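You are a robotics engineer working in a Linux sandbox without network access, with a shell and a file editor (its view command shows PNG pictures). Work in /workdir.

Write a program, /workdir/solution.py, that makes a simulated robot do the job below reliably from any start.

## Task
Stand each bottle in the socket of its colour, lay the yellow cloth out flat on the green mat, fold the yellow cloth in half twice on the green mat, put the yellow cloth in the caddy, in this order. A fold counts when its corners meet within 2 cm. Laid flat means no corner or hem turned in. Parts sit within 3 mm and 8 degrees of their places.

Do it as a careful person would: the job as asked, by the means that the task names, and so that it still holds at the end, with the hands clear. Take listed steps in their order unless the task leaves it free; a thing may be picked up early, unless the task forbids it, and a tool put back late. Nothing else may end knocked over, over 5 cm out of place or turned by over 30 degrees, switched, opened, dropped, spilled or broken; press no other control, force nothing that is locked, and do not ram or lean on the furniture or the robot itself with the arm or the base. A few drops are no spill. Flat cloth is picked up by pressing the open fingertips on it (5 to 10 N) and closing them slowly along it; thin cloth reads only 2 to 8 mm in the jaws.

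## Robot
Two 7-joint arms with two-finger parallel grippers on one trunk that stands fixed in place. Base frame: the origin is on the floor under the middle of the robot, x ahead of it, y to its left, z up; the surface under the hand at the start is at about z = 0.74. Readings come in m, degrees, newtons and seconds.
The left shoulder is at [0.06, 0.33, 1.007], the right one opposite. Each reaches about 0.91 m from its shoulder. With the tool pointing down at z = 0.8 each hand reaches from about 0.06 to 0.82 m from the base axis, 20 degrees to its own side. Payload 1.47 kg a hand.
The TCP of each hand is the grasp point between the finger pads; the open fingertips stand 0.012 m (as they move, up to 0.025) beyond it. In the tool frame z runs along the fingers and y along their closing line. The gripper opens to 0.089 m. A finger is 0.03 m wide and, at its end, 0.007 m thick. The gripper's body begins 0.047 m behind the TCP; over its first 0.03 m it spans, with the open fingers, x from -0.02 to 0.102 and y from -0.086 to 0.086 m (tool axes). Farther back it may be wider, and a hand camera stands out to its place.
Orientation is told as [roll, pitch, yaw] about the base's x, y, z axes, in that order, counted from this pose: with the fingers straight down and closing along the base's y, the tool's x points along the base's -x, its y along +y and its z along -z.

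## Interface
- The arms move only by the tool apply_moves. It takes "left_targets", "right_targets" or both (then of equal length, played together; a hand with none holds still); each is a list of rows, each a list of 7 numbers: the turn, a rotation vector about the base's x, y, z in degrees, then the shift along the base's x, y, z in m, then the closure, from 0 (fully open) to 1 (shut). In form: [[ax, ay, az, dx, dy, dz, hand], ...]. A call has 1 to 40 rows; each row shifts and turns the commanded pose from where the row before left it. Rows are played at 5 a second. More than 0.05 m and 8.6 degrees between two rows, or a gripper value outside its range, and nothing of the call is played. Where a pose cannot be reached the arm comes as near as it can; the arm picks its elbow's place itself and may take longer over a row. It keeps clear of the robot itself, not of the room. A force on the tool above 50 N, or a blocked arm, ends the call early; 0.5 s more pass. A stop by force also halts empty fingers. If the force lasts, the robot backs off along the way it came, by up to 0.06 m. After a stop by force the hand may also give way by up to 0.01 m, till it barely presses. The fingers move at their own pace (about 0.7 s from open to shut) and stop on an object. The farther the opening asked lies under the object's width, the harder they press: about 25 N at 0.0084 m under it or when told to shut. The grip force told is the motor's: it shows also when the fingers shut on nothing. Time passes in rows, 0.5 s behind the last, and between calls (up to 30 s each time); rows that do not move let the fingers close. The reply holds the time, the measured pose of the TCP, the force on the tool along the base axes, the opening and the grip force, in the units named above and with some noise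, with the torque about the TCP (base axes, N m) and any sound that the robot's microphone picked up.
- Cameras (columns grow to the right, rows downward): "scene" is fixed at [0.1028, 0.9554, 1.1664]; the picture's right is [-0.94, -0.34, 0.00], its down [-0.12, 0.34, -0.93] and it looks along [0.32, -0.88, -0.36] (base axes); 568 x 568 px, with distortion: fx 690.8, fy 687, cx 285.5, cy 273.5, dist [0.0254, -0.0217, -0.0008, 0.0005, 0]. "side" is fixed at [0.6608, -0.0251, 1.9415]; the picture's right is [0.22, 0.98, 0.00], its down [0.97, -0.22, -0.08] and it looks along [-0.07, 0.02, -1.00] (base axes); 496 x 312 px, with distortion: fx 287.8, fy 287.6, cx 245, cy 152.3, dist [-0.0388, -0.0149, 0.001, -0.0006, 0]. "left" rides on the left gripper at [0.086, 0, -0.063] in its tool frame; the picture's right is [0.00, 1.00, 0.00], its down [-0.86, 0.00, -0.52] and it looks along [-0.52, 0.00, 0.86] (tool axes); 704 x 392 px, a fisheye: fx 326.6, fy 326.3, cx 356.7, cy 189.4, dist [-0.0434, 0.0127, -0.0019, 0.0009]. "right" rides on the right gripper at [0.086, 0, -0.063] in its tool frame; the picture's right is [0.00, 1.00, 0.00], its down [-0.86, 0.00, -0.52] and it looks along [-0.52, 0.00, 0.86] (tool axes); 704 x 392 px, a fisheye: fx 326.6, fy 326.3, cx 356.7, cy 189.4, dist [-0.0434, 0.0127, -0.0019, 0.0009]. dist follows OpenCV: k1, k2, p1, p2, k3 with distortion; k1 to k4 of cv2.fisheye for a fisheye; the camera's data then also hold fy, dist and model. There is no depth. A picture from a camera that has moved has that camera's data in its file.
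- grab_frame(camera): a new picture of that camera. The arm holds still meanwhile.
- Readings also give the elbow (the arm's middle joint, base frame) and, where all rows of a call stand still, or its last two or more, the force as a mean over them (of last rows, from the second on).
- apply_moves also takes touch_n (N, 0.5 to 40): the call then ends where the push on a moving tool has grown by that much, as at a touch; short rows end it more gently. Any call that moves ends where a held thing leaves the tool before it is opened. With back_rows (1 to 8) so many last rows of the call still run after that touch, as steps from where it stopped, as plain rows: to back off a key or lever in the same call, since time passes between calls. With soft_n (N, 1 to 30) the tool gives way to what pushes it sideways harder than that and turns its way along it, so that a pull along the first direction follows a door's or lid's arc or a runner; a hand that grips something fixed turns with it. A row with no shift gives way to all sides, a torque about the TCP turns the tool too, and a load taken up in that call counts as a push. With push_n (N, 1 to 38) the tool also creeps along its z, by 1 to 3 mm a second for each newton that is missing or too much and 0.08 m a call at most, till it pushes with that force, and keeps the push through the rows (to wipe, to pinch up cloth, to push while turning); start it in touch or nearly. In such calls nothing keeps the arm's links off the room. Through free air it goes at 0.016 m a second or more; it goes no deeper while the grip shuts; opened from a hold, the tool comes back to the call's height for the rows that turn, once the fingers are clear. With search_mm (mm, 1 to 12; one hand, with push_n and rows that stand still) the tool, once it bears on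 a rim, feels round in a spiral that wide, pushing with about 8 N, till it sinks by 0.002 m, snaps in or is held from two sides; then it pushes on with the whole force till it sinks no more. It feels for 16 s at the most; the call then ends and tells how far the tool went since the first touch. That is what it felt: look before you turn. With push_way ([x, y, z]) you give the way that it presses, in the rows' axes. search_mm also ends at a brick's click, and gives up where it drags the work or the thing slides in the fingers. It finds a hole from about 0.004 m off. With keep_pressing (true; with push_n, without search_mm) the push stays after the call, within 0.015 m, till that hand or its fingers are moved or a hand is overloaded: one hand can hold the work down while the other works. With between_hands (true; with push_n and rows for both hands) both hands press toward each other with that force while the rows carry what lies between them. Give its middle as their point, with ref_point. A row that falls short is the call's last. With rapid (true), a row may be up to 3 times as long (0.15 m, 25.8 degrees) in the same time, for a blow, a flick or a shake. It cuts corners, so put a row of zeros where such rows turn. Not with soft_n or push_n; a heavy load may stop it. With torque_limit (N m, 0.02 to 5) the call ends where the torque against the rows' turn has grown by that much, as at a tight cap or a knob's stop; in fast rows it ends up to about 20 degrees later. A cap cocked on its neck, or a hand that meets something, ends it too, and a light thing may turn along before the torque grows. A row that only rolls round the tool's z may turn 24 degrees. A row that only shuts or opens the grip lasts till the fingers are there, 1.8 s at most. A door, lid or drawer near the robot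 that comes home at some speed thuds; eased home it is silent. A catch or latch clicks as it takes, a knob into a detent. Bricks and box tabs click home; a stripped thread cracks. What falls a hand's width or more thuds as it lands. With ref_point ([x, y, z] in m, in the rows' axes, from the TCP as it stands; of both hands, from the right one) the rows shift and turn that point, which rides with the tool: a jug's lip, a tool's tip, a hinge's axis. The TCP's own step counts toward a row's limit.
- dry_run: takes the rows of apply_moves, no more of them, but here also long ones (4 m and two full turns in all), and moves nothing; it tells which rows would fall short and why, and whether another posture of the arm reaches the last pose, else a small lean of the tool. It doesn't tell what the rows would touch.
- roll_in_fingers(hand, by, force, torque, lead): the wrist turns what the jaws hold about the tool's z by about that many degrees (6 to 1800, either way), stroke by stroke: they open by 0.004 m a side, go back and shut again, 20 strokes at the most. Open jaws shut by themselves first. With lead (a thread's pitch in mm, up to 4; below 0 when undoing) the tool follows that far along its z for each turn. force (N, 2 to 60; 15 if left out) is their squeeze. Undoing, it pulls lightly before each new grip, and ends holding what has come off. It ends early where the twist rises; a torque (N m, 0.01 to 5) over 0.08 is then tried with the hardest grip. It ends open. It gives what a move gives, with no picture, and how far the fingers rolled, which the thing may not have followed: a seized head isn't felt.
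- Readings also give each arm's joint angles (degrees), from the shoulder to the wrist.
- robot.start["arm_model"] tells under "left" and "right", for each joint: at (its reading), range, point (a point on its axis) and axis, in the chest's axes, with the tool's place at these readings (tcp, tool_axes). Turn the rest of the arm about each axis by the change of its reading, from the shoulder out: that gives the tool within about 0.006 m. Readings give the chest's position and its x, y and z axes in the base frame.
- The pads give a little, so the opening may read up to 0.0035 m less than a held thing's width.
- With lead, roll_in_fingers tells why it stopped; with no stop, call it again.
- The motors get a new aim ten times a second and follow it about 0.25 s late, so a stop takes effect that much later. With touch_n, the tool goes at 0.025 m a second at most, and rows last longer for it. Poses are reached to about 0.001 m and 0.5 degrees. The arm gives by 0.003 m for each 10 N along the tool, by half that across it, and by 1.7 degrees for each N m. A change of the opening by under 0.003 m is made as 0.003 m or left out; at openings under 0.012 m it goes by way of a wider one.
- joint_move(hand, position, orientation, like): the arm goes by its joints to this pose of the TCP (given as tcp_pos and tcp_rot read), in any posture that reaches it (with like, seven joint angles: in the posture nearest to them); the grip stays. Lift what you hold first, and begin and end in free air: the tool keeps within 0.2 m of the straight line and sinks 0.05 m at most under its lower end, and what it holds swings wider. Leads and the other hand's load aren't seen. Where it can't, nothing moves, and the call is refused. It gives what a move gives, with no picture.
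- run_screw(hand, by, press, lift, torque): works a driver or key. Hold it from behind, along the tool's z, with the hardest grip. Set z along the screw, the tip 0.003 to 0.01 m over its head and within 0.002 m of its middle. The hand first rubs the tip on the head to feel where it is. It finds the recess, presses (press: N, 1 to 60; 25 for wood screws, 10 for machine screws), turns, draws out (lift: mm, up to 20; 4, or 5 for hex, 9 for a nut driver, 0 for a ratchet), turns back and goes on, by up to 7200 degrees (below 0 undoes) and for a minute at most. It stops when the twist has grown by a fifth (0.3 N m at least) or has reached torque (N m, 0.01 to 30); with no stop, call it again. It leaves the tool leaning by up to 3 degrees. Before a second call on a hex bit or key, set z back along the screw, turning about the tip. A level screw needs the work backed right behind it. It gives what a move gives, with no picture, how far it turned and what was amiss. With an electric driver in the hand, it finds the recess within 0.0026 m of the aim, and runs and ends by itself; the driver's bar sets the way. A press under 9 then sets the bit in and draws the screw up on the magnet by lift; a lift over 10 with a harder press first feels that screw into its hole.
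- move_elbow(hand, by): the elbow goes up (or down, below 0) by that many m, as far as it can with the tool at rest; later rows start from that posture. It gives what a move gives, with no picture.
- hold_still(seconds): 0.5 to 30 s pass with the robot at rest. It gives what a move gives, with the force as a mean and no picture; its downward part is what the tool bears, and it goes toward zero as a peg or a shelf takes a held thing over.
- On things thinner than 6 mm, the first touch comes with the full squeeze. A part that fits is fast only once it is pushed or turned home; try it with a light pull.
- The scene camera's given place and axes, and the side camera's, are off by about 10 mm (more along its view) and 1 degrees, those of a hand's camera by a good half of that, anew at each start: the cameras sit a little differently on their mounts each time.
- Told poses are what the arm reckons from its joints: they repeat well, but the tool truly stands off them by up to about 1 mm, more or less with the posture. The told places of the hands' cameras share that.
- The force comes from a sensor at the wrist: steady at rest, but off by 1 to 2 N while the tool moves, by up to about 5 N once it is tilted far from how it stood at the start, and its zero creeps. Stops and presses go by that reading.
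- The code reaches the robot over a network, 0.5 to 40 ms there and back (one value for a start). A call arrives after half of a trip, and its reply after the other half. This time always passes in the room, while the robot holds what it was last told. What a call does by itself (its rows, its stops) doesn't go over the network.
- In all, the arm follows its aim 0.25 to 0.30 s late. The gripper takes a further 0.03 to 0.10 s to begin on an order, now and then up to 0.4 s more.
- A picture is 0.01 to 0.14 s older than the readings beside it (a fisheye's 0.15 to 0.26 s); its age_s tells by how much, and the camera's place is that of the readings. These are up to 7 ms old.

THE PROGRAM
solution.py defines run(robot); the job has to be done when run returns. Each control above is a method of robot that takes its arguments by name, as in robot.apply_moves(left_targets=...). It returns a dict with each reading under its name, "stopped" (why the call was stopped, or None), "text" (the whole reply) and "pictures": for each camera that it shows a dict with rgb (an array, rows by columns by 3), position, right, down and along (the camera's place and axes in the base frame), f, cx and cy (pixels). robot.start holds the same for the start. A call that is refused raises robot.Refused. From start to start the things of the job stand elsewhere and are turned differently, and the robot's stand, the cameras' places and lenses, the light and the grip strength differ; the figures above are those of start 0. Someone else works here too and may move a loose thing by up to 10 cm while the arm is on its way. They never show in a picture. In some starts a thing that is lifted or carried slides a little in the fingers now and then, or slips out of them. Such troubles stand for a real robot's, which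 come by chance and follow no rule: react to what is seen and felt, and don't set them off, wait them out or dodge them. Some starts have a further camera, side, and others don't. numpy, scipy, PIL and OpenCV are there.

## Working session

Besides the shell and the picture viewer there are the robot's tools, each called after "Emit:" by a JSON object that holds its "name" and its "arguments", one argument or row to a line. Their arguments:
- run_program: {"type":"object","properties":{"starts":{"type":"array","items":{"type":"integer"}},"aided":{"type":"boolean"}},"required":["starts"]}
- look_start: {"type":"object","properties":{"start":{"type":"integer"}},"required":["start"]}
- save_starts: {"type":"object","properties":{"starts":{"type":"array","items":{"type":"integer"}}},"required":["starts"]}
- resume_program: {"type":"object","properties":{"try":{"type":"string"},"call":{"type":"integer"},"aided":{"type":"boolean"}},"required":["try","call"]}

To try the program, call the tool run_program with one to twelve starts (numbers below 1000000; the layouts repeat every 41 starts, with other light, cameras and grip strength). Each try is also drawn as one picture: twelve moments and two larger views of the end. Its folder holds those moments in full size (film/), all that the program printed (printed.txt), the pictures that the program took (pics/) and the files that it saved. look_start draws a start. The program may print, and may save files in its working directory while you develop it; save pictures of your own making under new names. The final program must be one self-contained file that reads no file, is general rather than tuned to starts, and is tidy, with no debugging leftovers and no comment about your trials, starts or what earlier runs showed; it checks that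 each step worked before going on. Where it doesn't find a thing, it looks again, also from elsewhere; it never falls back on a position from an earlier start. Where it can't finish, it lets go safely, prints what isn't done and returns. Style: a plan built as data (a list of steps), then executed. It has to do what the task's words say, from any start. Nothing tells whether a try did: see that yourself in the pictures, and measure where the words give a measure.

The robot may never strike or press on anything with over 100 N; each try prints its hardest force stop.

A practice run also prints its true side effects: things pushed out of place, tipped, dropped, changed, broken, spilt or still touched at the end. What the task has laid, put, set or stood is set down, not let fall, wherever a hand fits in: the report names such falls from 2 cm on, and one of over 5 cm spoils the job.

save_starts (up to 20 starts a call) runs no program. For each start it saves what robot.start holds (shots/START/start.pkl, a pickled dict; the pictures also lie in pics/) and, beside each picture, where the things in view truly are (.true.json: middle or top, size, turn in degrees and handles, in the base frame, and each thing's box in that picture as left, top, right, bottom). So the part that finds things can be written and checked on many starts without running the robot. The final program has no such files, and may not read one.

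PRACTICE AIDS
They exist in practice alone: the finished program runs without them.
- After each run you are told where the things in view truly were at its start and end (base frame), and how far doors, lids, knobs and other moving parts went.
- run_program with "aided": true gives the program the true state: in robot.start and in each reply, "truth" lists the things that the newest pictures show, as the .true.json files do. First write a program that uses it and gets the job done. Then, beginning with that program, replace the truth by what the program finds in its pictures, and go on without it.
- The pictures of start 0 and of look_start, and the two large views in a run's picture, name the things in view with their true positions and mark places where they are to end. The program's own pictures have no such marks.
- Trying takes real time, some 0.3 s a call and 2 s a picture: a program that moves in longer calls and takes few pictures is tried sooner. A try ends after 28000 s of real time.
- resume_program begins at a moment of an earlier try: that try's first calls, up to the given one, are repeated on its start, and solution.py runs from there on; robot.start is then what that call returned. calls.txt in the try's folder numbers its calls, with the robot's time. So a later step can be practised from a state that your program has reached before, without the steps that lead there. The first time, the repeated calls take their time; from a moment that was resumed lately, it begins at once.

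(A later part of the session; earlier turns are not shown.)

```bash
cd /workdir/dev; cat src/50_spread.py src/25_cloth.py
```

```text
# ---------------------------------------------------------------- handling the cloth

CORNER_GAP, CORNER_DEPTH = 0.045, 0.016
HANG = 0.35                                 # fingertips that high hold a hem with the cloth clear of the table


def obstacles(job):
    """Points on the bottles, along the caddy's rim and on the jersey."""
    corners = caddy_corners(job.caddy)
    rim = np.vstack([np.linspace(a, b, 25) for a, b in zip(corners, np.roll(corners, -1, axis=0))])
    return np.vstack([bottle_points(job.bottles), at(rim, RIM), at(rim, RIM / 2), at(job.jersey, 0.008)])


def lane(job):
    """The y of the middle of the strip of the mat that the cloth is worked on."""
    left, right = job.mat[1][1], caddy_corners(job.caddy)[:, 1].max()
    return max(left - 0.03 - CLOTH / 2, right + 0.06 + CLOTH / 2)


def pinch_pose(hand, xy, yaw, gap, points):
    """The pose of the open fingertips on the table round xy that leans least, or None."""
    for lean in sorted(range(-36, 37, 4), key=abs):
        pose = Pose(at(xy + heading(yaw) * np.clip(lean / 15, -1, 1) * 0.008, 0.015 * abs(np.sin(np.radians(lean)))),
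                    yaw, lean * heading(yaw), gap)
        if slack(hand, pose) > 0.002 and yaw_fits(hand, pose) and clearance(pose, points) > 0.004:
            return pose
    return None


def touch_down(job, poses, force):
    job.arms.go({h: p.shifted(0.003 * UP) for h, p in poses.items()}, step=0.004, touch_n=3)
    job.arms.play({h: [[0] * 6 + [p.gap]] * 3 for h, p in poses.items()}, push_n=force, push_way=[0, 0, -1])


def press(job, poses, force, onward=()):
    """Sets the fingertips on the cloth with that force, the elbows placed for the stations that follow."""
    arms = job.arms
    if None in poses.values():
        raise Trouble("the hands can't get at the cloth")
    arms.travel({h: above(h, p) for h, p in poses.items()})
    for hand, pose in poses.items():
        arms.tuck(hand, [pose, *(station[hand] for station in onward)])
    arms.go({h: [p.shifted(0.05 * UP), p.shifted(0.014 * UP)] for h, p in poses.items()})
    touch_down(job, poses, force)


def pinch(job, poses, onward=(), toward=np.zeros(2)):
    """Presses the open fingertips on the cloth and closes them slowly along it; the one toward that way stays put."""
    press(job, poses, 7.5, onward)
    gaps = (*np.arange(max(p.gap for p in poses.values()) - 0.004, 0.011, -0.004), 0.0)
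    rows = [[0, 0, 0, *(toward * (0.002 if gap else 0.004)), 0, gap] for gap in gaps]
    job.arms.play({h: rows for h in poses}, push_n=7.5, push_way=[0, 0, -1])
    if not all(job.arms.holds(h) for h in poses):
        raise Trouble("the fingers missed the cloth")


def carry(job, stations, **options):
    """Takes the hands that hold the cloth through these stations."""
    hands = list(stations[0])
    job.arms.go({h: [reachable(h, replace(s[h], gap=0.0)) for s in stations] for h in hands}, **options)
    if job.arms.lost or not all(job.arms.holds(h) for h in hands):
        raise Trouble("the cloth slipped from the fingers")


def drape(job, hand):
    """Lifts the cloth clear with one hand and lays it down lengthwise in the lane."""
    pose, near, y = job.arms.pose(hand), job.mat[0][0], lane(job) - 0.08 * (hand == "right")
    tips = (at(pose.tip, max(pose.tip[2] - TABLE, 0.3)), at((near + 0.06, y), 0.47), at((near + 0.09, y), 0.34),
            at((near + 0.3, y + 0.02), 0.025))
    job.aim, job.laid_by = vec(near + 0.17, y), []
    carry(job, [{hand: Pose(tip, pose.yaw)} for tip in tips], step=0.03)
    job.arms.set_gap([hand], 0.03, rest=1)


# ---------------------------------------------------------------- spreading the cloth

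@dataclass
class Grasp:
    """Both hands' poses at two corners of the cloth, and their yaws once it hangs between them."""
    poses: dict
    yaws: dict
    corners: tuple
    worth: float


def corner_poses(hand, corner, turn, points):
    """Ways to pinch a corner that is then to be turned by about so much: (cost, pose, yaw at the end)."""
    for end in (90.0 * SIDE[hand], 270.0 * SIDE[hand]):
        for skew in (0, -15, 15, -30, 30):
            centre = corner.place + CORNER_DEPTH * corner.inward
            pose = pinch_pose(hand, centre, end - turn + skew, CORNER_GAP, points)
            if pose:
                yield abs(skew) / 60 + (norm(pose.lean) / 36) ** 2 + 0.3 * (abs(end) > 180), pose, end


def plan_grasp(job, cloth):
    """The most promising two corners that the hands can pinch, or None. A hem that is turned in stays so unless a long side is taken."""
    points, corners = obstacles(job), [c for c in cloth.corners() if c.promise > -1]
    turned_in = cloth.area > 0.72 * CLOTH ** 2 and cloth.sides() @ (-1, -1, 1, 1) > 0.036
    shunned, options = across(cloth.length_way()) * turned_in, []
    for first, second in permutations(corners, 2):
        held = [any(norm(corner.place - xy) < 0.07 for xy in job.laid_by) for corner in (first, second)]
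        worth = first.promise + second.promise + cloth.hem_promise(first, second) - 4 * all(held)
        worth -= 4 * abs(unit(second.place - first.place) @ shunned)
        options += [(worth, first, second, 1), (worth - 1.0, second, first, -1)]
    best = None
    for worth, right, left, face in sorted(options, key=lambda o: -o[0]):
        swing = wrap(90 - bearing(left.place - right.place))
        if abs(swing) > 115 or (best and worth < best.worth):
            continue
        ways = []
        for hand, corner in zip(HANDS, (left, right)):
            turn = swing + wrap(90 + 90 * face - bearing(corner.inward) - swing, -45 * face * SIDE[hand])
            ways.append(list(corner_poses(hand, corner, turn, points)))
        for (a, p, p_end), (b, q, q_end) in sorted(((x, y) for x in ways[0] for y in ways[1]), key=lambda w: w[0][0] + w[1][0]):
            if min(clearance(p, gripper_points(q)), clearance(q, gripper_points(p))) > 0.02:
                value = worth - a - b - (swing / 115) ** 2
                if not best or value > best.worth:
                    best = Grasp({"left": p, "right": q}, {"left": p_end, "right": q_end}, (left, right), value)
                break
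    return best


def between_hands(yaws, x, y, span, height, turn=0, roll=0, lean=0):
    """Poses for the hands that hold a hem across the table: turned outward, leaning inward and back."""
    return {h: reachable(h, Pose(at((x, y + SIDE[h] * span / 2), height), yaws[h] + SIDE[h] * turn,
                                 vec(-lean, -SIDE[h] * roll), 0.0)) for h in HANDS}


def spread(job, grasp):
    """Lifts the cloth by two corners, draws it taut, and pulls it onto the table over the front edge."""
    arms, near, y = job.arms, job.mat[0][0], lane(job)
    pinch(job, grasp.poses, [between_hands(grasp.yaws, 0.40, y, span, HANG, roll=28) for span in (0.2, 0.38)])
    hem = grasp.poses["left"].tip - grasp.poses["right"].tip
    eased = {h: arms.pose(h).shifted(-0.015 * SIDE[h] * unit(hem)) for h in HANDS}
    carry(job, [{h: p.shifted(lift * UP) for h, p in eased.items()} for lift in (0.02, 0.08)], step=0.03)
    span = np.clip(norm(hem) - 0.04, 0.19, 0.3)
    carry(job, [between_hands(grasp.yaws, 0.40, y, span, HANG, roll=28)])
    carry(job, [between_hands(grasp.yaws, 0.40, y, 0.44, HANG, roll=28)], step=0.003, touch_n=2)
    span = norm(arms.pose("left").tip - arms.pose("right").tip) - 0.008
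    y += max(span - CLOTH, 0) / 3
    depth = CLOTH + 0.042 if span < CLOTH + 0.02 else 0.8 * CLOTH
    job.aim = vec(near + depth - CLOTH / 2, y)
    stations = [(-0.05, HANG - 0.03, 0, 28, 0), (-0.05, min(depth, CLOTH) - 0.10, 0, 28, 0), (0.07, 0.11, 20, 20, 5),
                (depth - 0.10, 0.06, 40, 10, -5), (depth - 0.02, 0.03, 45, 0, -25), (depth - 0.03, 0.014, 45, 0, -30)]
    carry(job, [between_hands(grasp.yaws, near + x, y, span, *rest) for x, *rest in stations], step=0.03)
    job.laid_by = [arms.pose(h).tip[:2] for h in HANDS]
    arms.set_gap(HANDS, 0.04, rest=1)
    arms.go({h: reachable(h, arms.pose(h).shifted(0.06 * UP)) for h in HANDS}, step=0.02)


def shake_out(job, corners, depth, gap):
    """Lifts the cloth by the first of these corners that a hand gets at, else by its middle, and lays it down anew."""
    points = obstacles(job)
    spots = [(c.place + depth * c.inward, bearing(c.inward)) for c in corners]
    spots += [(job.cloth.middle, way) for way in (0, 45, 90, 135)]
    poses = ((hand, pinch_pose(hand, xy, wrap(way + 90 + flip, 180 * SIDE[hand]), gap, points))
             for xy, way in spots for hand in HANDS for flip in (0, 180))
    hand, pose = next(((h, p) for h, p in poses if p), ("left", None))
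    job.rest(OTHER[hand])
    pinch(job, {hand: pose})
    drape(job, hand)


def unfold(job):
    """Takes the top layer alone, by a narrow pinch at the loose corner, so that the folds fall open."""
    job.folded, job.spreads, job.fresh_starts = False, [], job.fresh_starts + 1
    shake_out(job, sorted(job.cloth.corners(), key=lambda c: c.place[0]), 0.028, 0.03)


def draw(job, shift):
    """Presses on the two leading corners and draws the cloth that far, so that the others trail out flat."""
    cloth, box, points = job.cloth, job.cloth.box(), obstacles(job)
    spots = [corner + 0.035 * unit(cloth.middle - corner) for corner in box[np.argsort(-box @ shift)[:2]]]
    spots.sort(key=lambda spot: -spot @ (0.5, 1))
    poses = {}
    for hand, xy in zip(HANDS, spots):
        options = (pinch_pose(hand, xy, (90 + turn) * SIDE[hand], 0.0, points) for turn in (0, 30, -30, 60, 90))
        poses[hand] = next(filter(None, options), None)
    press(job, poses, 3)
    job.aim = cloth.middle + shift
    job.arms.play({h: [[0, 0, 0, *(shift / 8), 0, 0]] * 8 for h in HANDS}, push_n=3, push_way=[0, 0, -1])


def iron(job, corner, flaw):
    """Holds the cloth down with one fingertip while the other one, as the hand opens, strokes a corner out."""
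    arms, inward, points = job.arms, unit(job.cloth.middle - corner), obstacles(job)
    stroke = min(2 * flaw + 0.028, 0.072)
    holding, yaws = corner + (stroke + 0.014) * inward, bearing(inward) + np.arange(-630, 631, 180)
    ends = ((hand, pinch_pose(hand, holding - (0.012 + stroke) / 2 * inward, yaw, 0.012 + stroke, points))
            for hand in HANDS for yaw in sorted(yaws, key=lambda y: abs(y - arms.pose(hand).yaw)))
    hand, end = next(((h, p) for h, p in ends if p), ("left", None))
    job.rest(OTHER[hand])
    job.rise(hand, height=HOVER)
    press(job, {hand: end and end.shifted(np.append(stroke / 2 * inward, 0), gap=0.012)}, 6)
    rows = [[0, 0, 0, *(-0.002 * inward), 0, gap] for gap in np.arange(0.016, end.gap + 0.001, 0.004)]
    arms.play({hand: rows}, push_n=6, push_way=[0, 0, -1])


def flatten(job):
    """Does what brings the cloth nearer to lying flat."""
    cloth = job.cloth
    if job.folded and cloth.area < 0.7 * CLOTH ** 2:
        return unfold(job)
    nearly_flat = cloth.fits(CLOTH, CLOTH, 0.025, 0.02, 0.045)
    if nearly_flat and not on_mat(job) and job.touch_ups < 5:
        job.touch_ups += 1
        return draw(job, onto_mat(job))
    if nearly_flat and job.touch_ups < 3:
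        job.touch_ups += 1
        flawed = [(corner, flaw) for corner, flaw in cloth.corner_flaws() if flaw > 0.007]
        room = min(cloth.box()[:, 0].min() - job.mat[0][0] - 0.015, 0.045)
        if room > 0.012 and job.touch_ups == 1:
            draw(job, vec(-room, 0))
        else:
            for corner, flaw in flawed:
                iron(job, corner, flaw)
        return
    if cloth.area > 0.93 * CLOTH ** 2:
        job.laid_by = []
    job.touch_ups = job.pulls = 0
    job.spreads.append(cloth.area)
    stuck = len(job.spreads) > 3 and max(job.spreads[-3:]) < min(job.spreads[-4] + 0.03 * CLOTH ** 2, 0.93 * CLOTH ** 2)
    grasp = None if stuck else plan_grasp(job, cloth)
    if grasp:
        spread(job, grasp)
    else:
        corners = sorted(cloth.corners(), key=lambda c: -c.promise)
        job.spreads += [0.0] * 3
        shake_out(job, corners[len(job.spreads) % max(len(corners), 1):], CORNER_DEPTH, CORNER_GAP)


def onto_mat(job):
    """The shift that brings all of the cloth onto the mat."""
    box = job.cloth.box()
    return (job.mat[0] + 0.012 - box.min(axis=0)).clip(0) - (box.max(axis=0) + 0.012 - job.mat[1]).clip(0)


def on_mat(job):
    box = job.cloth.box()
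    return ((box > job.mat[0] - 0.008) & (box < job.mat[1] + 0.008)).all()


def lies_flat(job):
    """The more has been tried, the less is asked of the corners' tips."""
    flaw = 0.008 + 0.001 * job.touch_ups + min(0.001 * len(job.spreads), 0.005)
    return on_mat(job) and job.cloth.fits(CLOTH, CLOTH, 0.010, 0.014, flaw)


def skew(cloth):
    """The ends of the shorter diagonal of the cloth's box, the left one first, and by how much it is shorter."""
    box = cloth.box()
    short, long = sorted((box[[k, k + 2]] for k in (0, 1)), key=lambda ends: norm(ends[0] - ends[1]))
    return short[np.argsort(-short[:, 1])], norm(long[0] - long[1]) - norm(short[0] - short[1])


def pull_square(job):
    """Presses on both ends of the shorter diagonal and draws them apart."""
    (ends, lack), points = skew(job.cloth), obstacles(job)
    way, poses = unit(ends[0] - ends[1]), {}
    for hand, end in zip(HANDS, ends):
        xy = end - 0.05 * SIDE[hand] * way
        options = (pinch_pose(hand, xy, easy_yaw(hand, xy) + turn, 0.0, points) for turn in (0, 30, -30, 60, -60))
        poses[hand] = next(filter(None, options), None)
    job.pulls += 1
    press(job, poses, 4)
    stroke = (0.7 * lack + 0.009) / 2
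    job.arms.play({h: [[0, 0, 0, *(SIDE[h] * way * stroke / 6), 0, 0]] * 6 for h in HANDS}, push_n=4, push_way=[0, 0, -1])


def lies_square(job):
    return lies_flat(job) and skew(job.cloth)[1] < 0.005 + 0.002 * job.pulls


# ---------------------------------------------------------------- seeing the mat and the cloth

CLOTH = 0.31                                # the length of the cloth's hems
MAT = vec(0.54, 0.75)


def largest(mask):
    labels, count = ndimage.label(mask)
    return labels == 1 + np.argmax(np.bincount(labels.ravel(), minlength=2)[1:]) if count else mask


def find_mat(views):
    """The mat's near right and far left corners, by its near and left edges, or None."""
    grid = Grid((0.1, -0.5), (1.0, 0.7), 0.003)
    seen = np.zeros(grid.shape, bool)
    for view in views:
        red, yellow = view.tones()
        pixels = view.project(at(grid.xy))
        seen |= (sample(np.hypot(red, yellow) < 0.09, pixels) > 0.5) & view.inside(pixels)
    xy = grid.xy[largest(ndimage.binary_opening(seen, iterations=3))]
    if len(xy) * grid.cell ** 2 < 0.08:
        return None
    near_right = vec(np.percentile(xy[:, 0], 0.5) - 0.0045, np.percentile(xy[:, 1], 99.5) + 0.002 - MAT[1])
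    return near_right, near_right + MAT


def yellow_share(view, xy, radius):
    """How much of the mat round xy shows yellow."""
    spots = xy + radius * np.linspace(0.2, 1, 5)[:, None, None] * heading(np.arange(0, 360, 30))
    return float((sample(view.tones()[1], view.project(at(spots))) > 0.4).mean())


def fit_line(points):
    """A point on the best line through these points, its direction from first to last, and the largest miss."""
    middle = points.mean(axis=0)
    way = np.linalg.svd(points - middle, full_matrices=False)[2][0]
    way = way * np.sign(way @ (points[-1] - points[0]) or 1)
    return middle, way, float(abs((points - middle) @ across(way)).max())


def crossing(first, second):
    (a, u, _), (b, v, _) = first, second
    return a + u * ((b - a) @ across(v)) / (u @ across(v) or 1e-9)


@dataclass
class Corner:
    """A point of the cloth's outline that may be one of its own corners."""
    place: np.ndarray
    inward: np.ndarray
    angle: float
    index: int                              # along the outline
    promise: float


class Cloth:
    """The cloth's footprint: the spots that the nearest view shows yellow, where the others roughly agree.
    jersey holds spots of the red one that lies on the mat too."""
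    STEP = 0.002

    def __init__(self, views, mat, height=0.002):
        self.views = views
        self.grid = grid = Grid((0.1, -0.35), (0.95, 0.8), 0.0015)
        on_mat = ((grid.xy > mat[0] + 0.008) & (grid.xy < mat[1] - 0.008)).all(axis=-1)
        nearest, mask, agreed = np.full(grid.shape, 9.0), np.zeros(grid.shape, bool), np.ones(grid.shape, bool)
        jersey = np.zeros(grid.shape, bool)
        for view in views:
            pixels = view.project(at(grid.xy, height))
            red, yellow, light = (sample(image, pixels) for image in (*view.tones(), view.val))
            own = (yellow > 0.40) | ndimage.binary_erosion(on_mat & (red > 0.18) & (yellow > 0.08))
            own &= (red > 0.02) & (red < 0.34 + 0.17 * yellow) & (light > 0.1)
            distance = np.where(view.clear(pixels), norm(grid.xy - view.place[:2]), 9.0)
            mask = np.where(distance < nearest, own, mask)
            jersey = np.where(distance < nearest, on_mat & (red > 0.75) & (yellow < 0.5), jersey)
            agreed &= ndimage.binary_dilation(own | (distance > 0.5), iterations=4)
            nearest = np.minimum(nearest, distance)
        unseen = nearest > 1
        self.jersey = grid.xy[::5, ::5][largest(ndimage.binary_opening(jersey, iterations=2))[::5, ::5]]
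        self.mask = ndimage.binary_fill_holes(largest(ndimage.binary_opening(mask & agreed)))
        self.area = self.mask.sum() * grid.cell ** 2
        self.found = self.area > 0.06 * CLOTH ** 2
        if self.found:
            self.whole = not (ndimage.binary_dilation(self.mask, iterations=2) & unseen).any()
            self.middle = grid.xy[self.mask].mean(axis=0)
            self.outline = self.trace()
            back, ahead = (unit(np.roll(self.outline, k, axis=0) - self.outline) for k in (10, -10))
            self.angles = np.degrees(np.arctan2((across(ahead) * back).sum(axis=1), (ahead * back).sum(axis=1))) % 360

    def trace(self):
        """The outline in even steps, counterclockwise."""
        contour = max(cv2.findContours(np.uint8(self.mask), cv2.RETR_EXTERNAL, cv2.CHAIN_APPROX_NONE)[0], key=len)
        points = self.grid.low + self.grid.cell * contour[:, 0, ::-1]
        points = points if cv2.contourArea(np.float32(points), True) > 0 else points[::-1]
        points = ndimage.gaussian_filter1d(points, 0.8, axis=0, mode="wrap")
        points = np.vstack([points, points[:1]])
        run = np.append(0, np.cumsum(norm(np.diff(points, axis=0))))
        steps = np.arange(0, run[-1] - self.STEP / 2, self.STEP)
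        return np.column_stack([np.interp(steps, run, points[:, k]) for k in (0, 1)])

    def stretch(self, index, start, end):
        """The outline between two distances from one of its points."""
        count = round(abs(end - start) / self.STEP) + 1
        return self.outline[(index + np.round(np.linspace(start, end, count) / self.STEP).astype(int)) % len(self.outline)]

    def covers(self, xy):
        return self.grid.read(self.mask, xy) > 0.5

    def corners(self):
        """The outline's sharp, outward turns, counterclockwise."""
        angle, found = self.angles, []
        for index in np.flatnonzero((angle == ndimage.minimum_filter1d(angle, 21, mode="wrap")) & (angle < 140)):
            sides = [fit_line(self.stretch(index, 0.006 * sign, 0.04 * sign)) for sign in (1, -1)]
            opening = (bearing(sides[1][1]) - bearing(sides[0][1])) % 360
            blunt = norm(crossing(*sides) - self.outline[index]) * np.sin(np.radians(min(opening, 90) / 2))
            doubt = (max(opening - 95, 0) / 20 + max(80 - opening, 0) / 60 + min(blunt / 0.004, 2)
                     + min(max(side[2] for side in sides) / 0.004, 1))
            found.append(Corner(self.outline[index], heading(bearing(sides[0][1]) + opening / 2), opening, index, 3 - doubt))
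        return found

    def hem_promise(self, first, second):
        """How much the outline from one corner on to another looks like one hem."""
        angles = np.roll(self.angles, -first.index)[:(second.index - first.index) % len(self.angles)]
        length, span = len(angles) * self.STEP, norm(second.place - first.place)
        kinks = (abs(angles[10:-10] - 175) - 15).clip(0).sum() / 10
        return 8 * min(span, CLOTH) - 30 * max(span - CLOTH - 0.015, 0) - 15 * max(length - CLOTH - 0.02, 0) - kinks / 30

    def box(self):
        """The corners, counterclockwise, of the four straight sides that fit the outline."""
        corners = cv2.boxPoints(cv2.minAreaRect(np.float32(self.outline * 1000))).astype(float) / 1000
        corners = corners if cv2.contourArea(np.float32(corners), True) > 0 else corners[::-1]
        for reach in (0.03, 0.012):
            lines = []
            for a, b in zip(corners, np.roll(corners, -1, axis=0)):
                along, aside = (self.outline - a) @ unit(b - a), (self.outline - a) @ across(unit(b - a))
                near = np.flatnonzero((abs(along / norm(b - a) - 0.5) < 0.38) & (abs(aside) < reach))
                lines.append(fit_line(self.outline[near[np.argsort(along[near])]] if len(near) > 15 else np.array([a, b])))
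            corners = np.array([crossing(lines[k - 1], lines[k]) for k in range(4)])
        return corners

    def length_way(self):
        box = self.box()
        return unit(max(box - np.roll(box, 1, axis=0), key=norm))

    def flaw(self):
        """How far the outline is off its box at the worst."""
        box = self.box()
        rim = np.vstack([np.linspace(a, b, 100, endpoint=False) for a, b in zip(box, np.roll(box, -1, axis=0))])
        apart = norm(rim[:, None] - self.outline)
        return max(apart.min(axis=0).max(), apart.min(axis=1).max())

    def corner_flaws(self):
        """The corners of its box, each with how far the cloth stays off it."""
        return [(corner, norm(self.outline - corner).min()) for corner in self.box()]

    def creases(self):
        """The area of the narrow shadows well inside the folded cloth, which pleats and stray edges cast."""
        grid = Grid(self.middle - 0.125, self.middle + 0.125, 0.001)
        depth, shade = ndimage.distance_transform_edt(self.covers(grid.xy)), 0
        for view in self.views:
            light = np.log(sample(view.rgb[..., 0], view.project(at(grid.xy, 0.006))) + 4)
            wide, fine = (ndimage.gaussian_filter(light * (depth > 3), blur)
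                          / ndimage.gaussian_filter(1e-6 + (depth > 3), blur) for blur in (5, 1.3))
            shade = shade + (wide - fine) / len(self.views)
        return ((shade > 0.03) & (depth > 13)).sum() * grid.cell ** 2

    def sides(self):
        """The lengths of its box's sides, the shortest first."""
        box = self.box()
        return np.sort(norm(box - np.roll(box, 1, axis=0)))

    def fits(self, width, length, under, over, flaw):
        """Whether it is a rectangle of that size, within these bounds."""
        beyond = self.sides() - (width, width, length, length)
        return self.whole and ((-under < beyond) & (beyond < over)).all() and self.flaw() < flaw
```

```bash
cd /workdir/dev; cat src/10_core.py
```

```text
"""Stand the bottles in their sockets, spread the cloth, fold it twice and put it in the caddy."""
from collections import Counter
from contextlib import suppress
from dataclasses import dataclass, field, replace
from itertools import permutations
from typing import Callable

import cv2
import numpy as np
from scipy import ndimage
from scipy.optimize import least_squares
from scipy.spatial.transform import Rotation

TABLE = 0.74
UP = np.array([0.0, 0.0, 1.0])
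HANDS = ("left", "right")
SIDE = {"left": 1, "right": -1}
OTHER = {"left": "right", "right": "left"}
SHOULDER = {"left": np.array([0.06, 0.33, 1.007]), "right": np.array([0.06, -0.33, 1.007])}
ELBOW_IN = {"left": 0.42, "right": 0.17}    # how far to its side each elbow stays, unless the hand reaches across
ELBOW_OUT = {"left": 0.6, "right": 0.40}    # and how far it may swing
ELBOW_LOW = 1.02                            # with the elbow that high the forearm clears the bottles
JOINT_MARGINS = (30, 6, 45, 6, 6, 6, 6)     # how far from its ends each joint is kept
EASY_POSTURE = np.array([37, -46, -46, 136, -31, 82, 7])     # of the left arm at rest
HOVER = 0.145                               # fingertips that high clear every bottle
OPEN = 0.089
TIP = 0.025                                 # from the TCP to the tips of the shut fingers
FINGERS_DOWN = np.diag([-1.0, 1.0, -1.0])


class Trouble(Exception):
    """A step did not come out as it should."""


# ---------------------------------------------------------------- geometry

def vec(*values):
    return np.array(values, float)


def norm(v):
    return np.linalg.norm(v, axis=-1)


def unit(v):
    v = np.asarray(v, float)
    return v / np.maximum(norm(v), 1e-12)[..., None]


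def heading(degrees):
    a = np.radians(degrees)
    return np.stack([np.cos(a), np.sin(a)], axis=-1)


def bearing(v):
    return float(np.degrees(np.arctan2(v[1], v[0])))


def across(v):
    """The level vector a quarter turn to the left of v."""
    return np.stack([-v[..., 1], v[..., 0]], axis=-1)


def turned(points, degrees):
    c, s = heading(degrees)
    return np.asarray(points, float) @ np.array([[c, s], [-s, c]])


def at(xy, height=0.0):
    """Points that far above the table."""
    xy = np.asarray(xy, float)[..., :2]
    return np.concatenate([xy, np.zeros(xy.shape[:-1] + (1,)) + TABLE + height], axis=-1)


def wrap(degrees, middle=0.0):
    return (degrees - middle + 180.0) % 360.0 - 180.0 + middle


def to_segment(points, a, b):
    """Distances of points from the segment a-b."""
    t = np.clip((points - a) @ (b - a) / max((b - a) @ (b - a), 1e-12), 0, 1)
    return norm(points - a - t[..., None] * (b - a))


def tilt(lean):
    """The turn that points downward fingers toward this level way, by its length in degrees."""
    return Rotation.from_rotvec([lean[1], -lean[0], 0.0], degrees=True)


@dataclass
class Pose:
    """Place of the shut fingertips, turn about the vertical, the level way in which the
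    fingers lean (its length in degrees) and the opening (None: as it is)."""
    tip: np.ndarray
    yaw: float
    lean: np.ndarray = field(default_factory=lambda: np.zeros(2))
    gap: float = None

    @classmethod
    def of(cls, tip, turn, near_yaw, gap=None):
        """The pose of a hand turned so from fingers down; its yaw is counted near the one given."""
        along = turn.apply(-UP)
        lean = unit(along[:2]) * np.degrees(np.arccos(np.clip(-along[2], -1, 1)))
        return cls(tip, wrap(bearing((tilt(-lean) * turn).apply([1.0, 0.0, 0.0])), near_yaw), lean, gap)

    @property
    def turn(self):
        return tilt(self.lean) * Rotation.from_euler("z", self.yaw, degrees=True)

    @property
    def axes(self):
        return self.turn.as_matrix() @ FINGERS_DOWN

    @property
    def tcp(self):
        return self.tip - TIP * self.axes[:, 2]

    def shifted(self, by, **changes):
        return replace(self, tip=self.tip + by, **changes)

    def toward(self, other, t):
        return Pose(self.tip + t * (other.tip - self.tip), self.yaw + t * (other.yaw - self.yaw),
                    self.lean + t * (other.lean - self.lean), self.gap + t * (other.gap - self.gap))


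def extension(hand, pose):
    """The distance from the shoulder to the wrist at this pose."""
    along = pose.axes[:, 2]
    flange = pose.tcp - 0.247 * along - SHOULDER[hand]
    way = unit(flange) - 0.2 * UP
    return norm(flange - 0.076 * unit(way - along * (way @ along)))


def slack(hand, pose):
    """How much farther the arm could stretch or fold at this pose."""
    length = extension(hand, pose)
    return min(0.632 - length, length - 0.18)


def reachable(hand, pose):
    """The pose with as little lean, away from the shoulder or toward it, added as the arm needs."""
    outward = unit(pose.tip[:2] - SHOULDER[hand][:2]) * np.sign(extension(hand, pose) - 0.4)
    for extra in range(60):
        leaning = replace(pose, lean=pose.lean + extra * outward)
        if slack(hand, leaning) > 0:
            break
    return leaning


def gripper_boxes(gap):
    """Boxes that hold one half of the gripper, in the tool's axes."""
    half = (gap or 0.0) / 2
    return np.array([((-0.015, half, -0.030), (0.015, half + 0.011, TIP)),
                     ((-0.016, half, -0.047), (0.016, half + 0.030, -0.030)),
                     ((-0.020, 0.0, -0.130), (0.020, half + 0.048, -0.047)),
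                     ((-0.038, 0.0, -0.300), (0.038, 0.055, -0.050)),
                     ((0.0, 0.0, -0.130), (0.105, 0.030, -0.047)),
                     ((-0.062, 0.0, -0.130), (0.0, 0.030, -0.083))])


def gripper_points(pose):
    """Points all over the gripper at this pose."""
    shares = np.moveaxis(np.mgrid[0:1:3j, 0:1:2j, 0:1:4j], 0, -1).reshape(-1, 1, 3)
    low, high = np.moveaxis(gripper_boxes(pose.gap), 1, 0)
    points = (low + shares * (high - low)).reshape(-1, 3)
    return pose.tcp + np.vstack([points, points * (1, -1, 1)]) @ pose.axes.T


def clearance(pose, points):
    """The least distance between the gripper at this pose and these points."""
    q = (points - pose.tcp) @ pose.axes
    q[:, 1] = abs(q[:, 1])
    boxes = gripper_boxes(pose.gap)
    beyond = np.maximum(boxes[:, 0] - q[:, None], q[:, None] - boxes[:, 1])
    return float((norm(beyond.clip(0)) + beyond.max(axis=2).clip(None, 0)).min(initial=1.0))


def easy_yaw(hand, tip):
    """The yaw at which the last joint stands in the middle of its range."""
    return bearing(tip[:2] - SHOULDER[hand][:2]) + 180.0 * SIDE[hand]


def yaw_fits(hand, pose, margin=15.0):
    return abs(pose.yaw - easy_yaw(hand, pose.tip)) < 180.0 - margin


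# ---------------------------------------------------------------- cameras

MAT_RGB = vec(104, 120, 97)


def white_balance(rgb):
    """The gains that give the mat, the greenest of the picture's large patches, its usual colour."""
    pixels = cv2.blur(rgb.astype(np.float32), (5, 5))[::3, ::3].reshape(-1, 3)
    pixels = pixels[(pixels.min(axis=1) > 25) & (pixels.max(axis=1) < 245)] / MAT_RGB
    tints = np.log(pixels[:, ::2] / pixels[:, 1:2])
    counts = ndimage.gaussian_filter(np.histogram2d(*tints.T, bins=50, range=[(-0.5, 0.5)] * 2)[0], 1.0)
    greenest = np.argwhere((counts == ndimage.maximum_filter(counts, 5)) & (counts >= 0.25 * counts.max()))[0]
    red, blue = np.median(tints[norm(tints + 0.49 - 0.02 * greenest) < 0.05], axis=0)
    return np.exp(-vec(red, 0, blue))


class View:
    """A picture with its camera. mount corrects the told camera: a turn and a shift in its axes."""

    def __init__(self, picture, mount, gains):
        self.rgb = np.ascontiguousarray(np.uint8((picture["rgb"] * gains).round().clip(0, 255)))
        u, _, vt = np.linalg.svd(np.array([picture[k] for k in ("right", "down", "along")], float).T)
        self.told_axes, self.told_place = u @ vt, np.array(picture["position"], float)
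        self.focus = vec(picture["f"], picture.get("fy", picture["f"]))
        self.centre = vec(picture["cx"], picture["cy"])
        self.dist = np.array(picture["dist"], float)
        self.mount = mount
        hsv = cv2.cvtColor(cv2.GaussianBlur(self.rgb, (0, 0), 0.7).astype(np.float32) / 255, cv2.COLOR_RGB2HSV)
        self.hue, self.sat, self.val = cv2.split(hsv)
        self.mat = (abs(self.hue - 118) < 52) & (self.sat > 0.08) & (self.sat < 0.36) & (self.val > 0.2)
        self.mat_rgb = np.median(self.rgb[self.mat], axis=0) if self.mat.sum() > 2000 else MAT_RGB
        self.mat_level = min(self.mat_rgb.max() / 255, 0.55)
        self.glare = ndimage.maximum_filter(picture["rgb"][..., 0], 3) > 250

    @property
    def axes(self):
        return self.told_axes @ Rotation.from_rotvec(self.mount[:3]).as_matrix()

    @property
    def place(self):
        return self.told_place + self.told_axes @ self.mount[3:]

    def project(self, points):
        q = (np.asarray(points, float) - self.place) @ self.axes
        r = np.hypot(q[..., 0], q[..., 1]) + 1e-12
        t = np.minimum(np.arctan2(r, q[..., 2]), 1.6)
        stretch = t * (1 + t * t * np.polyval(self.dist[::-1], t * t)) / r
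        return q[..., :2] * stretch[..., None] * self.focus + self.centre

    def rays(self, pixels):
        n = (np.asarray(pixels, float) - self.centre) / self.focus
        t = seen = np.maximum(norm(n), 1e-9)
        for _ in range(6):
            t = seen / (1 + t * t * np.polyval(self.dist[::-1], t * t))
        q = np.concatenate([n * (np.sin(t) / seen)[..., None], np.cos(t)[..., None]], axis=-1)
        return q @ self.axes.T

    def hit(self, pixels, height=0.0):
        rays = self.rays(pixels)
        return self.place + rays * ((TABLE + height - self.place[2]) / rays[..., 2])[..., None]

    def inside(self, pixels):
        rows, columns = self.hue.shape
        return ((pixels > 2) & (pixels < (columns - 3, rows - 3))).all(axis=-1) & (norm(pixels - self.centre) < 340)

    def clear(self, pixels):
        """Which pixels lie inside and are not hidden by the hand's own, nearly shut fingers."""
        below = pixels[..., 1] - self.centre[1] - 20
        wedge = (below > 0) & (abs(pixels[..., 0] - self.centre[0]) < 70 + 0.5 * below + 2 * (below - 110).clip(0))
        return self.inside(pixels) & ~wedge

    def tones(self):
        """How much more red and how much less blue than the mat each pixel is."""
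        tone = np.log((cv2.GaussianBlur(self.rgb.astype(np.float32), (0, 0), 0.7) + 4) / (self.mat_rgb + 4))
        return tone[..., 0] - tone[..., 1], tone[..., 1] - tone[..., 2]

    def colour(self, hue):
        """How much each pixel is of that strong hue (None: white), from 0 to 1. Overexposed orange looks yellower."""
        if hue is None:
            grey = self.val * (1 - self.sat)
            around = cv2.morphologyEx(grey, cv2.MORPH_OPEN, np.ones((81, 81), np.uint8))
            bright = np.clip((grey / np.clip(1.8 * around, 0.7 * self.mat_level, self.mat_level) - 0.85) / 0.25, 0, 1)
            return bright * np.clip((0.36 - self.sat) / 0.08, 0, 1) * ~self.mat
        off, width, least = wrap(self.hue - hue), 19, 0.38
        if 15 < hue < 60:
            off, width, least = off - self.glare * off.clip(0, 12), 11, 0.58 - 0.06 * self.glare
        return np.clip((width - abs(off)) / 4, 0, 1) * np.clip((self.sat - least) / 0.08, 0, 1) * (self.val > 0.1)


def sample(image, pixels):
    """The image at these pixels (any shape of at least two axes); 0 outside."""
    if not pixels.size:
        return np.zeros(pixels.shape[:-1] + image.shape[2:])
    grid = pixels.reshape(-1, pixels.shape[-2], 2).astype(np.float32)
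    out = cv2.remap(image.astype(np.float32), grid[..., 0], grid[..., 1], cv2.INTER_LINEAR)
    return out.reshape(pixels.shape[:-1] + image.shape[2:])


class Grid:
    """A level raster over the table: rows along x, columns along y."""

    def __init__(self, low, high, cell):
        self.low, self.cell = np.asarray(low, float), cell
        self.shape = tuple(int(n) for n in np.round((np.asarray(high) - self.low) / cell))
        self.xy = self.low + cell * np.moveaxis(np.indices(self.shape), 0, -1)

    def index(self, xy):
        return (np.asarray(xy)[..., :2] - self.low) / self.cell

    def read(self, image, xy, outside=0.0):
        index = np.moveaxis(self.index(xy), -1, 0)
        values = ndimage.map_coordinates(image.astype(float), index.reshape(2, -1), order=1, cval=outside)
        return values.reshape(index.shape[1:])

    def ring_mean(self, image, inner, outer):
        n = int(outer / self.cell) + 1
        r = self.cell * np.hypot(*np.mgrid[-n:n + 1, -n:n + 1])
        kernel = ((r >= inner) & (r <= outer)).astype(np.float32)
        return cv2.filter2D(image.astype(np.float32), -1, kernel / kernel.sum())

    def peak(self, image):
        index = np.unravel_index(np.argmax(image), self.shape)
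        return self.xy[index].copy(), float(image[index])


# ---------------------------------------------------------------- arms

class Chain:
    """An arm's joints, to foresee which postures a way of the hand leads through."""

    def __init__(self, hand, model, chest):
        self.hand = hand
        self.zero, self.range = np.array(model["at"]), np.array(model["range"])
        self.points, self.lines = np.array(model["point"]) + chest, unit(model["axis"])
        self.tcp, self.axes = np.array(model["tcp"]) + chest, np.array(model["tool_axes"]).T

    def solve(self, angles):
        """The TCP, the tool's axes, the Jacobian, and the places of the elbow and of its housing."""
        turn, shift, points, lines = np.eye(3), np.zeros(3), [], []
        for point, line, angle in zip(self.points, self.lines, np.radians(angles - self.zero)):
            points.append(turn @ point + shift)
            lines.append(turn @ line)
            turn = turn @ cv2.Rodrigues(line * angle)[0]
            shift = points[-1] - turn @ point
        tcp = turn @ self.tcp + shift
        jacobian = np.hstack([np.cross(lines, tcp - np.array(points)), lines]).T
        return tcp, turn @ self.axes, jacobian, np.array([points[3], points[3] - 0.095 * lines[3]])

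    def track(self, angles, tcp, axes):
        for _ in range(2):
            here, turn, jacobian, _ = self.solve(angles)
            miss = np.append(tcp - here, cv2.Rodrigues(axes @ turn.T)[0])
            angles = angles + np.degrees(jacobian.T @ np.linalg.solve(jacobian @ jacobian.T + 1e-5 * np.eye(6), miss))
        return angles

    def swivels(self, start, stray):
        """Other postures for the same pose of the tool, that the joints reach with the tool sinking little and straying that far at most."""
        tcp, axes = self.solve(start)[:2]
        mirrored = self.track(wrap(start * vec(1, -1, 1, 1, 1, 1, 1) + vec(180, 0, 180, 0, 0, 0, 0)), tcp, axes)
        ends = [(angles, sign * np.linalg.svd(self.solve(angles)[2])[2][-1]) for angles in (start, mirrored) for sign in (1, -1)]
        for _ in range(24):
            for k, (angles, way) in enumerate(ends):
                free = np.linalg.svd(self.solve(angles)[2])[2][-1]
                way = free * np.sign(free @ way)
                ends[k] = angles, _ = self.track(angles + 12 * way, tcp, axes), way
                strays = np.array([self.solve(start + t * (angles - start))[0] - tcp for t in (0.25, 0.5, 0.75)])
                if norm(strays).max() < stray and -strays[:, 2].min() < max(tcp[2] - TIP - TABLE - HOVER, 0.008):
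                    yield angles

    def strains(self, angles, path):
        """For each pose: above 0 where a joint comes to its end, or the elbow too far in, out or down."""
        side = SIDE[self.hand]
        for pose in path:
            angles = self.track(angles, pose.tcp, pose.axes)
            beyond = (np.maximum(angles - self.range[:, 1], self.range[:, 0] - angles) + JOINT_MARGINS).max()
            elbow = self.solve(angles)[3]
            inward = min(ELBOW_IN[self.hand], 0.2 + (0.5 if side > 0 else -0.4) * pose.tcp[1]) - side * elbow[0, 1]
            outward = (side * elbow[:, 1]).max() - ELBOW_OUT[self.hand]
            yield max(outward, 0.3 * inward, ELBOW_LOW - elbow[:, 2].min(), 0.001 * beyond)

    def rate(self, angles, path):
        """For how many poses of the path the arm stays unstrained, and how much it has to spare just after them."""
        worst = np.maximum.accumulate(list(self.strains(angles, path)))
        count = int((worst <= 0).sum() * (worst[:3].max() <= 0))
        return count, -worst[min(count + 2, len(path) - 1)]

    def best_posture(self, angles, path, stray):
        """The posture from which the arm gets farthest along the path unstrained (None: this one)."""
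        best, rating = None, self.rate(angles, path)
        if rating[0] < len(path):
            rating = (rating[0], rating[1] + 0.005)
            for other in self.swivels(angles, stray):
                rating, best = max((rating, best), (self.rate(other, path), other), key=lambda option: option[0])
                if rating > (len(path), 0.015):
                    break
        return best


def between(start, goal, count):
    goal = replace(goal, gap=start.gap) if goal.gap is None else goal
    return [start.toward(goal, k / count) for k in range(1, count + 1)]


def rows_needed(start, goal, step, turn):
    swing = np.hypot(goal.yaw - start.yaw, norm(goal.lean - start.lean))
    return max(1, int(np.ceil(max(norm(goal.tip - start.tip) / step, swing / turn))))


class Arms:
    """Moves the hands through poses and takes their pictures."""

    def __init__(self, robot):
        self.robot, self.reply = robot, robot.start
        self.asked_gap = {h: 0.0 if self.reply[h + "_finger_force"] > 2 else min(self.gap(h), OPEN) for h in HANDS}
        self.mount, self.gains = {h: np.zeros(6) for h in HANDS}, {}
        self.chain = {h: Chain(h, robot.start["arm_model"][h], robot.start["chest position"]) for h in HANDS}

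    def angles(self, hand):
        return np.array(self.reply[hand + "_joint angles"])

    def gap(self, hand):
        return self.reply[hand + "_finger_gap"]

    def holds(self, hand):
        return self.asked_gap[hand] == 0 and self.gap(hand) > 0.0005

    def pose(self, hand):
        turn = Rotation.from_euler("xyz", self.reply[hand + "_tcp_rot"], degrees=True)
        tip = np.array(self.reply[hand + "_tcp_pos"]) + TIP * turn.apply(-UP)
        return Pose.of(tip, turn, easy_yaw(hand, tip) + SIDE[hand] * self.angles(hand)[6], self.asked_gap[hand])

    @property
    def touched(self):
        return "as was asked" in self.reply["text"]

    @property
    def lost(self):
        return "left the tool" in self.reply["text"]

    def play(self, rows, **options):
        """Plays rows (turn, shift, opening) for each hand, until they end or are stopped."""
        count = len(next(iter(rows.values())))
        for first in range(0, count, 40):
            part = {h: r[first:first + 40] for h, r in rows.items()}
            targets = {h + "_targets": [[*map(float, row[:6]), float(np.clip(1 - row[6] / OPEN, 0, 1))] for row in r]
                       for h, r in part.items()}
            self.reply = self.robot.apply_moves(**targets, **options)
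            self.asked_gap.update({h: r[-1][6] for h, r in part.items()})
            if self.reply["stopped"]:
                if not (self.touched or self.lost or "search_mm" in options):
                    raise Trouble(self.reply["stopped"])
                return
            if "would meet" in self.reply["text"] or "out of reach" in self.reply["text"]:
                raise Trouble("an arm fell short of its way")

    def paths(self, ways, step, turn):
        """The poses, row by row and all hands in step, from where the hands are through their ways."""
        ways = {h: w if isinstance(w, list) else [w] for h, w in ways.items()}
        paths = {h: [self.pose(h)] for h in ways}
        for goals in zip(*ways.values()):
            count = max(rows_needed(paths[h][-1], goal, step, turn) for h, goal in zip(ways, goals))
            for h, goal in zip(ways, goals):
                paths[h] += between(paths[h][-1], goal, count)
        return paths

    def follow(self, paths, rest=0, **options):
        rows = {h: [[*Rotation.from_matrix(b.axes @ a.axes.T).as_rotvec(degrees=True), *(b.tcp - a.tcp), b.gap]
                    for a, b in zip(path, path[1:])] for h, path in paths.items()}
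        self.play({h: r + [[0] * 6 + [r[-1][6]]] * rest for h, r in rows.items()}, **options)

    def go(self, ways, step=0.04, turn=7.5, **options):
        """Takes each hand through its poses, and rests for so many rows."""
        self.follow(self.paths(ways, step, turn), **options)

    def meets(self, hand, pose, force, step=0.005):
        """Goes to the pose, feeling for things in the way. A touch counts when a second try confirms it."""
        for _ in range(2):
            self.go({hand: pose}, step=step, touch_n=force)
            if not self.touched:
                return False
        return True

    def tuck(self, hand, way, stray=0.09):
        """In free air: swings the elbow to where it stays tucked in along that way. Tells for how many rows it may go on."""
        chain, path = self.chain[hand], self.paths({hand: way}, 0.05, 12)[hand][1:]
        posture = chain.best_posture(self.angles(hand), path, stray)
        if posture is not None:
            with suppress(self.robot.Refused):
                self.reply = self.robot.joint_move(hand=hand, position=self.reply[hand + "_tcp_pos"],
                                                   orientation=self.reply[hand + "_tcp_rot"], like=posture.tolist())
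        worst = np.maximum.accumulate(list(chain.strains(self.angles(hand), path)))
        return int(max((worst <= 0).sum(), (worst[:3] < 0.02).sum(), 1))

    def unwind(self, hand, pose):
        """In free air: goes to the pose by the joints, to turn a wrist back that has flipped over."""
        like = EASY_POSTURE * vec(SIDE[hand], 1, SIDE[hand], 1, SIDE[hand], 1, SIDE[hand])
        self.reply = self.robot.joint_move(hand=hand, position=pose.tcp.tolist(), like=like.tolist(),
                                           orientation=pose.turn.as_euler("xyz", degrees=True).tolist())

    def travel(self, ways, rest=0):
        """go, for empty hands in free air: in as many legs as it takes to keep the elbows tucked in."""
        paths = self.paths(ways, 0.04, 7.5)
        while len(next(iter(paths.values()))) > 1:
            count = min(self.tuck(hand, path[1:]) for hand, path in paths.items())
            last = count + 1 >= len(next(iter(paths.values())))
            self.follow({h: path[:count + 1] for h, path in paths.items()}, rest=rest * last)
            paths = {h: path[count:] for h, path in paths.items()}

    def set_gap(self, hands, gap, rest=0):
        self.play({h: [[0] * 6 + [gap]] * (1 + rest) for h in hands})

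    def look(self, hand):
        picture = self.robot.grab_frame(camera=hand)["pictures"][hand]
        if hand not in self.gains:
            self.gains[hand] = white_balance(picture["rgb"])
        return View(picture, self.mount[hand], self.gains[hand])

    def viewpoint(self, hand, xy, height, yaw, lean=22.0, gap=OPEN):
        """A pose, the fingers that high, from which the hand's camera looks at xy."""
        pose = Pose(at(xy, height), yaw, -lean * heading(yaw), gap)
        for _ in range(3):
            leaning = reachable(hand, pose)
            camera = leaning.tcp + leaning.axes @ vec(0.086, 0, -0.063)
            along = leaning.axes @ vec(-0.45, 0, 0.89)
            miss = np.asarray(xy) - (camera + along * (TABLE - camera[2]) / along[2])[:2]
            pose = pose.shifted(np.append(0.7 * miss, 0))
        return reachable(hand, pose)
```

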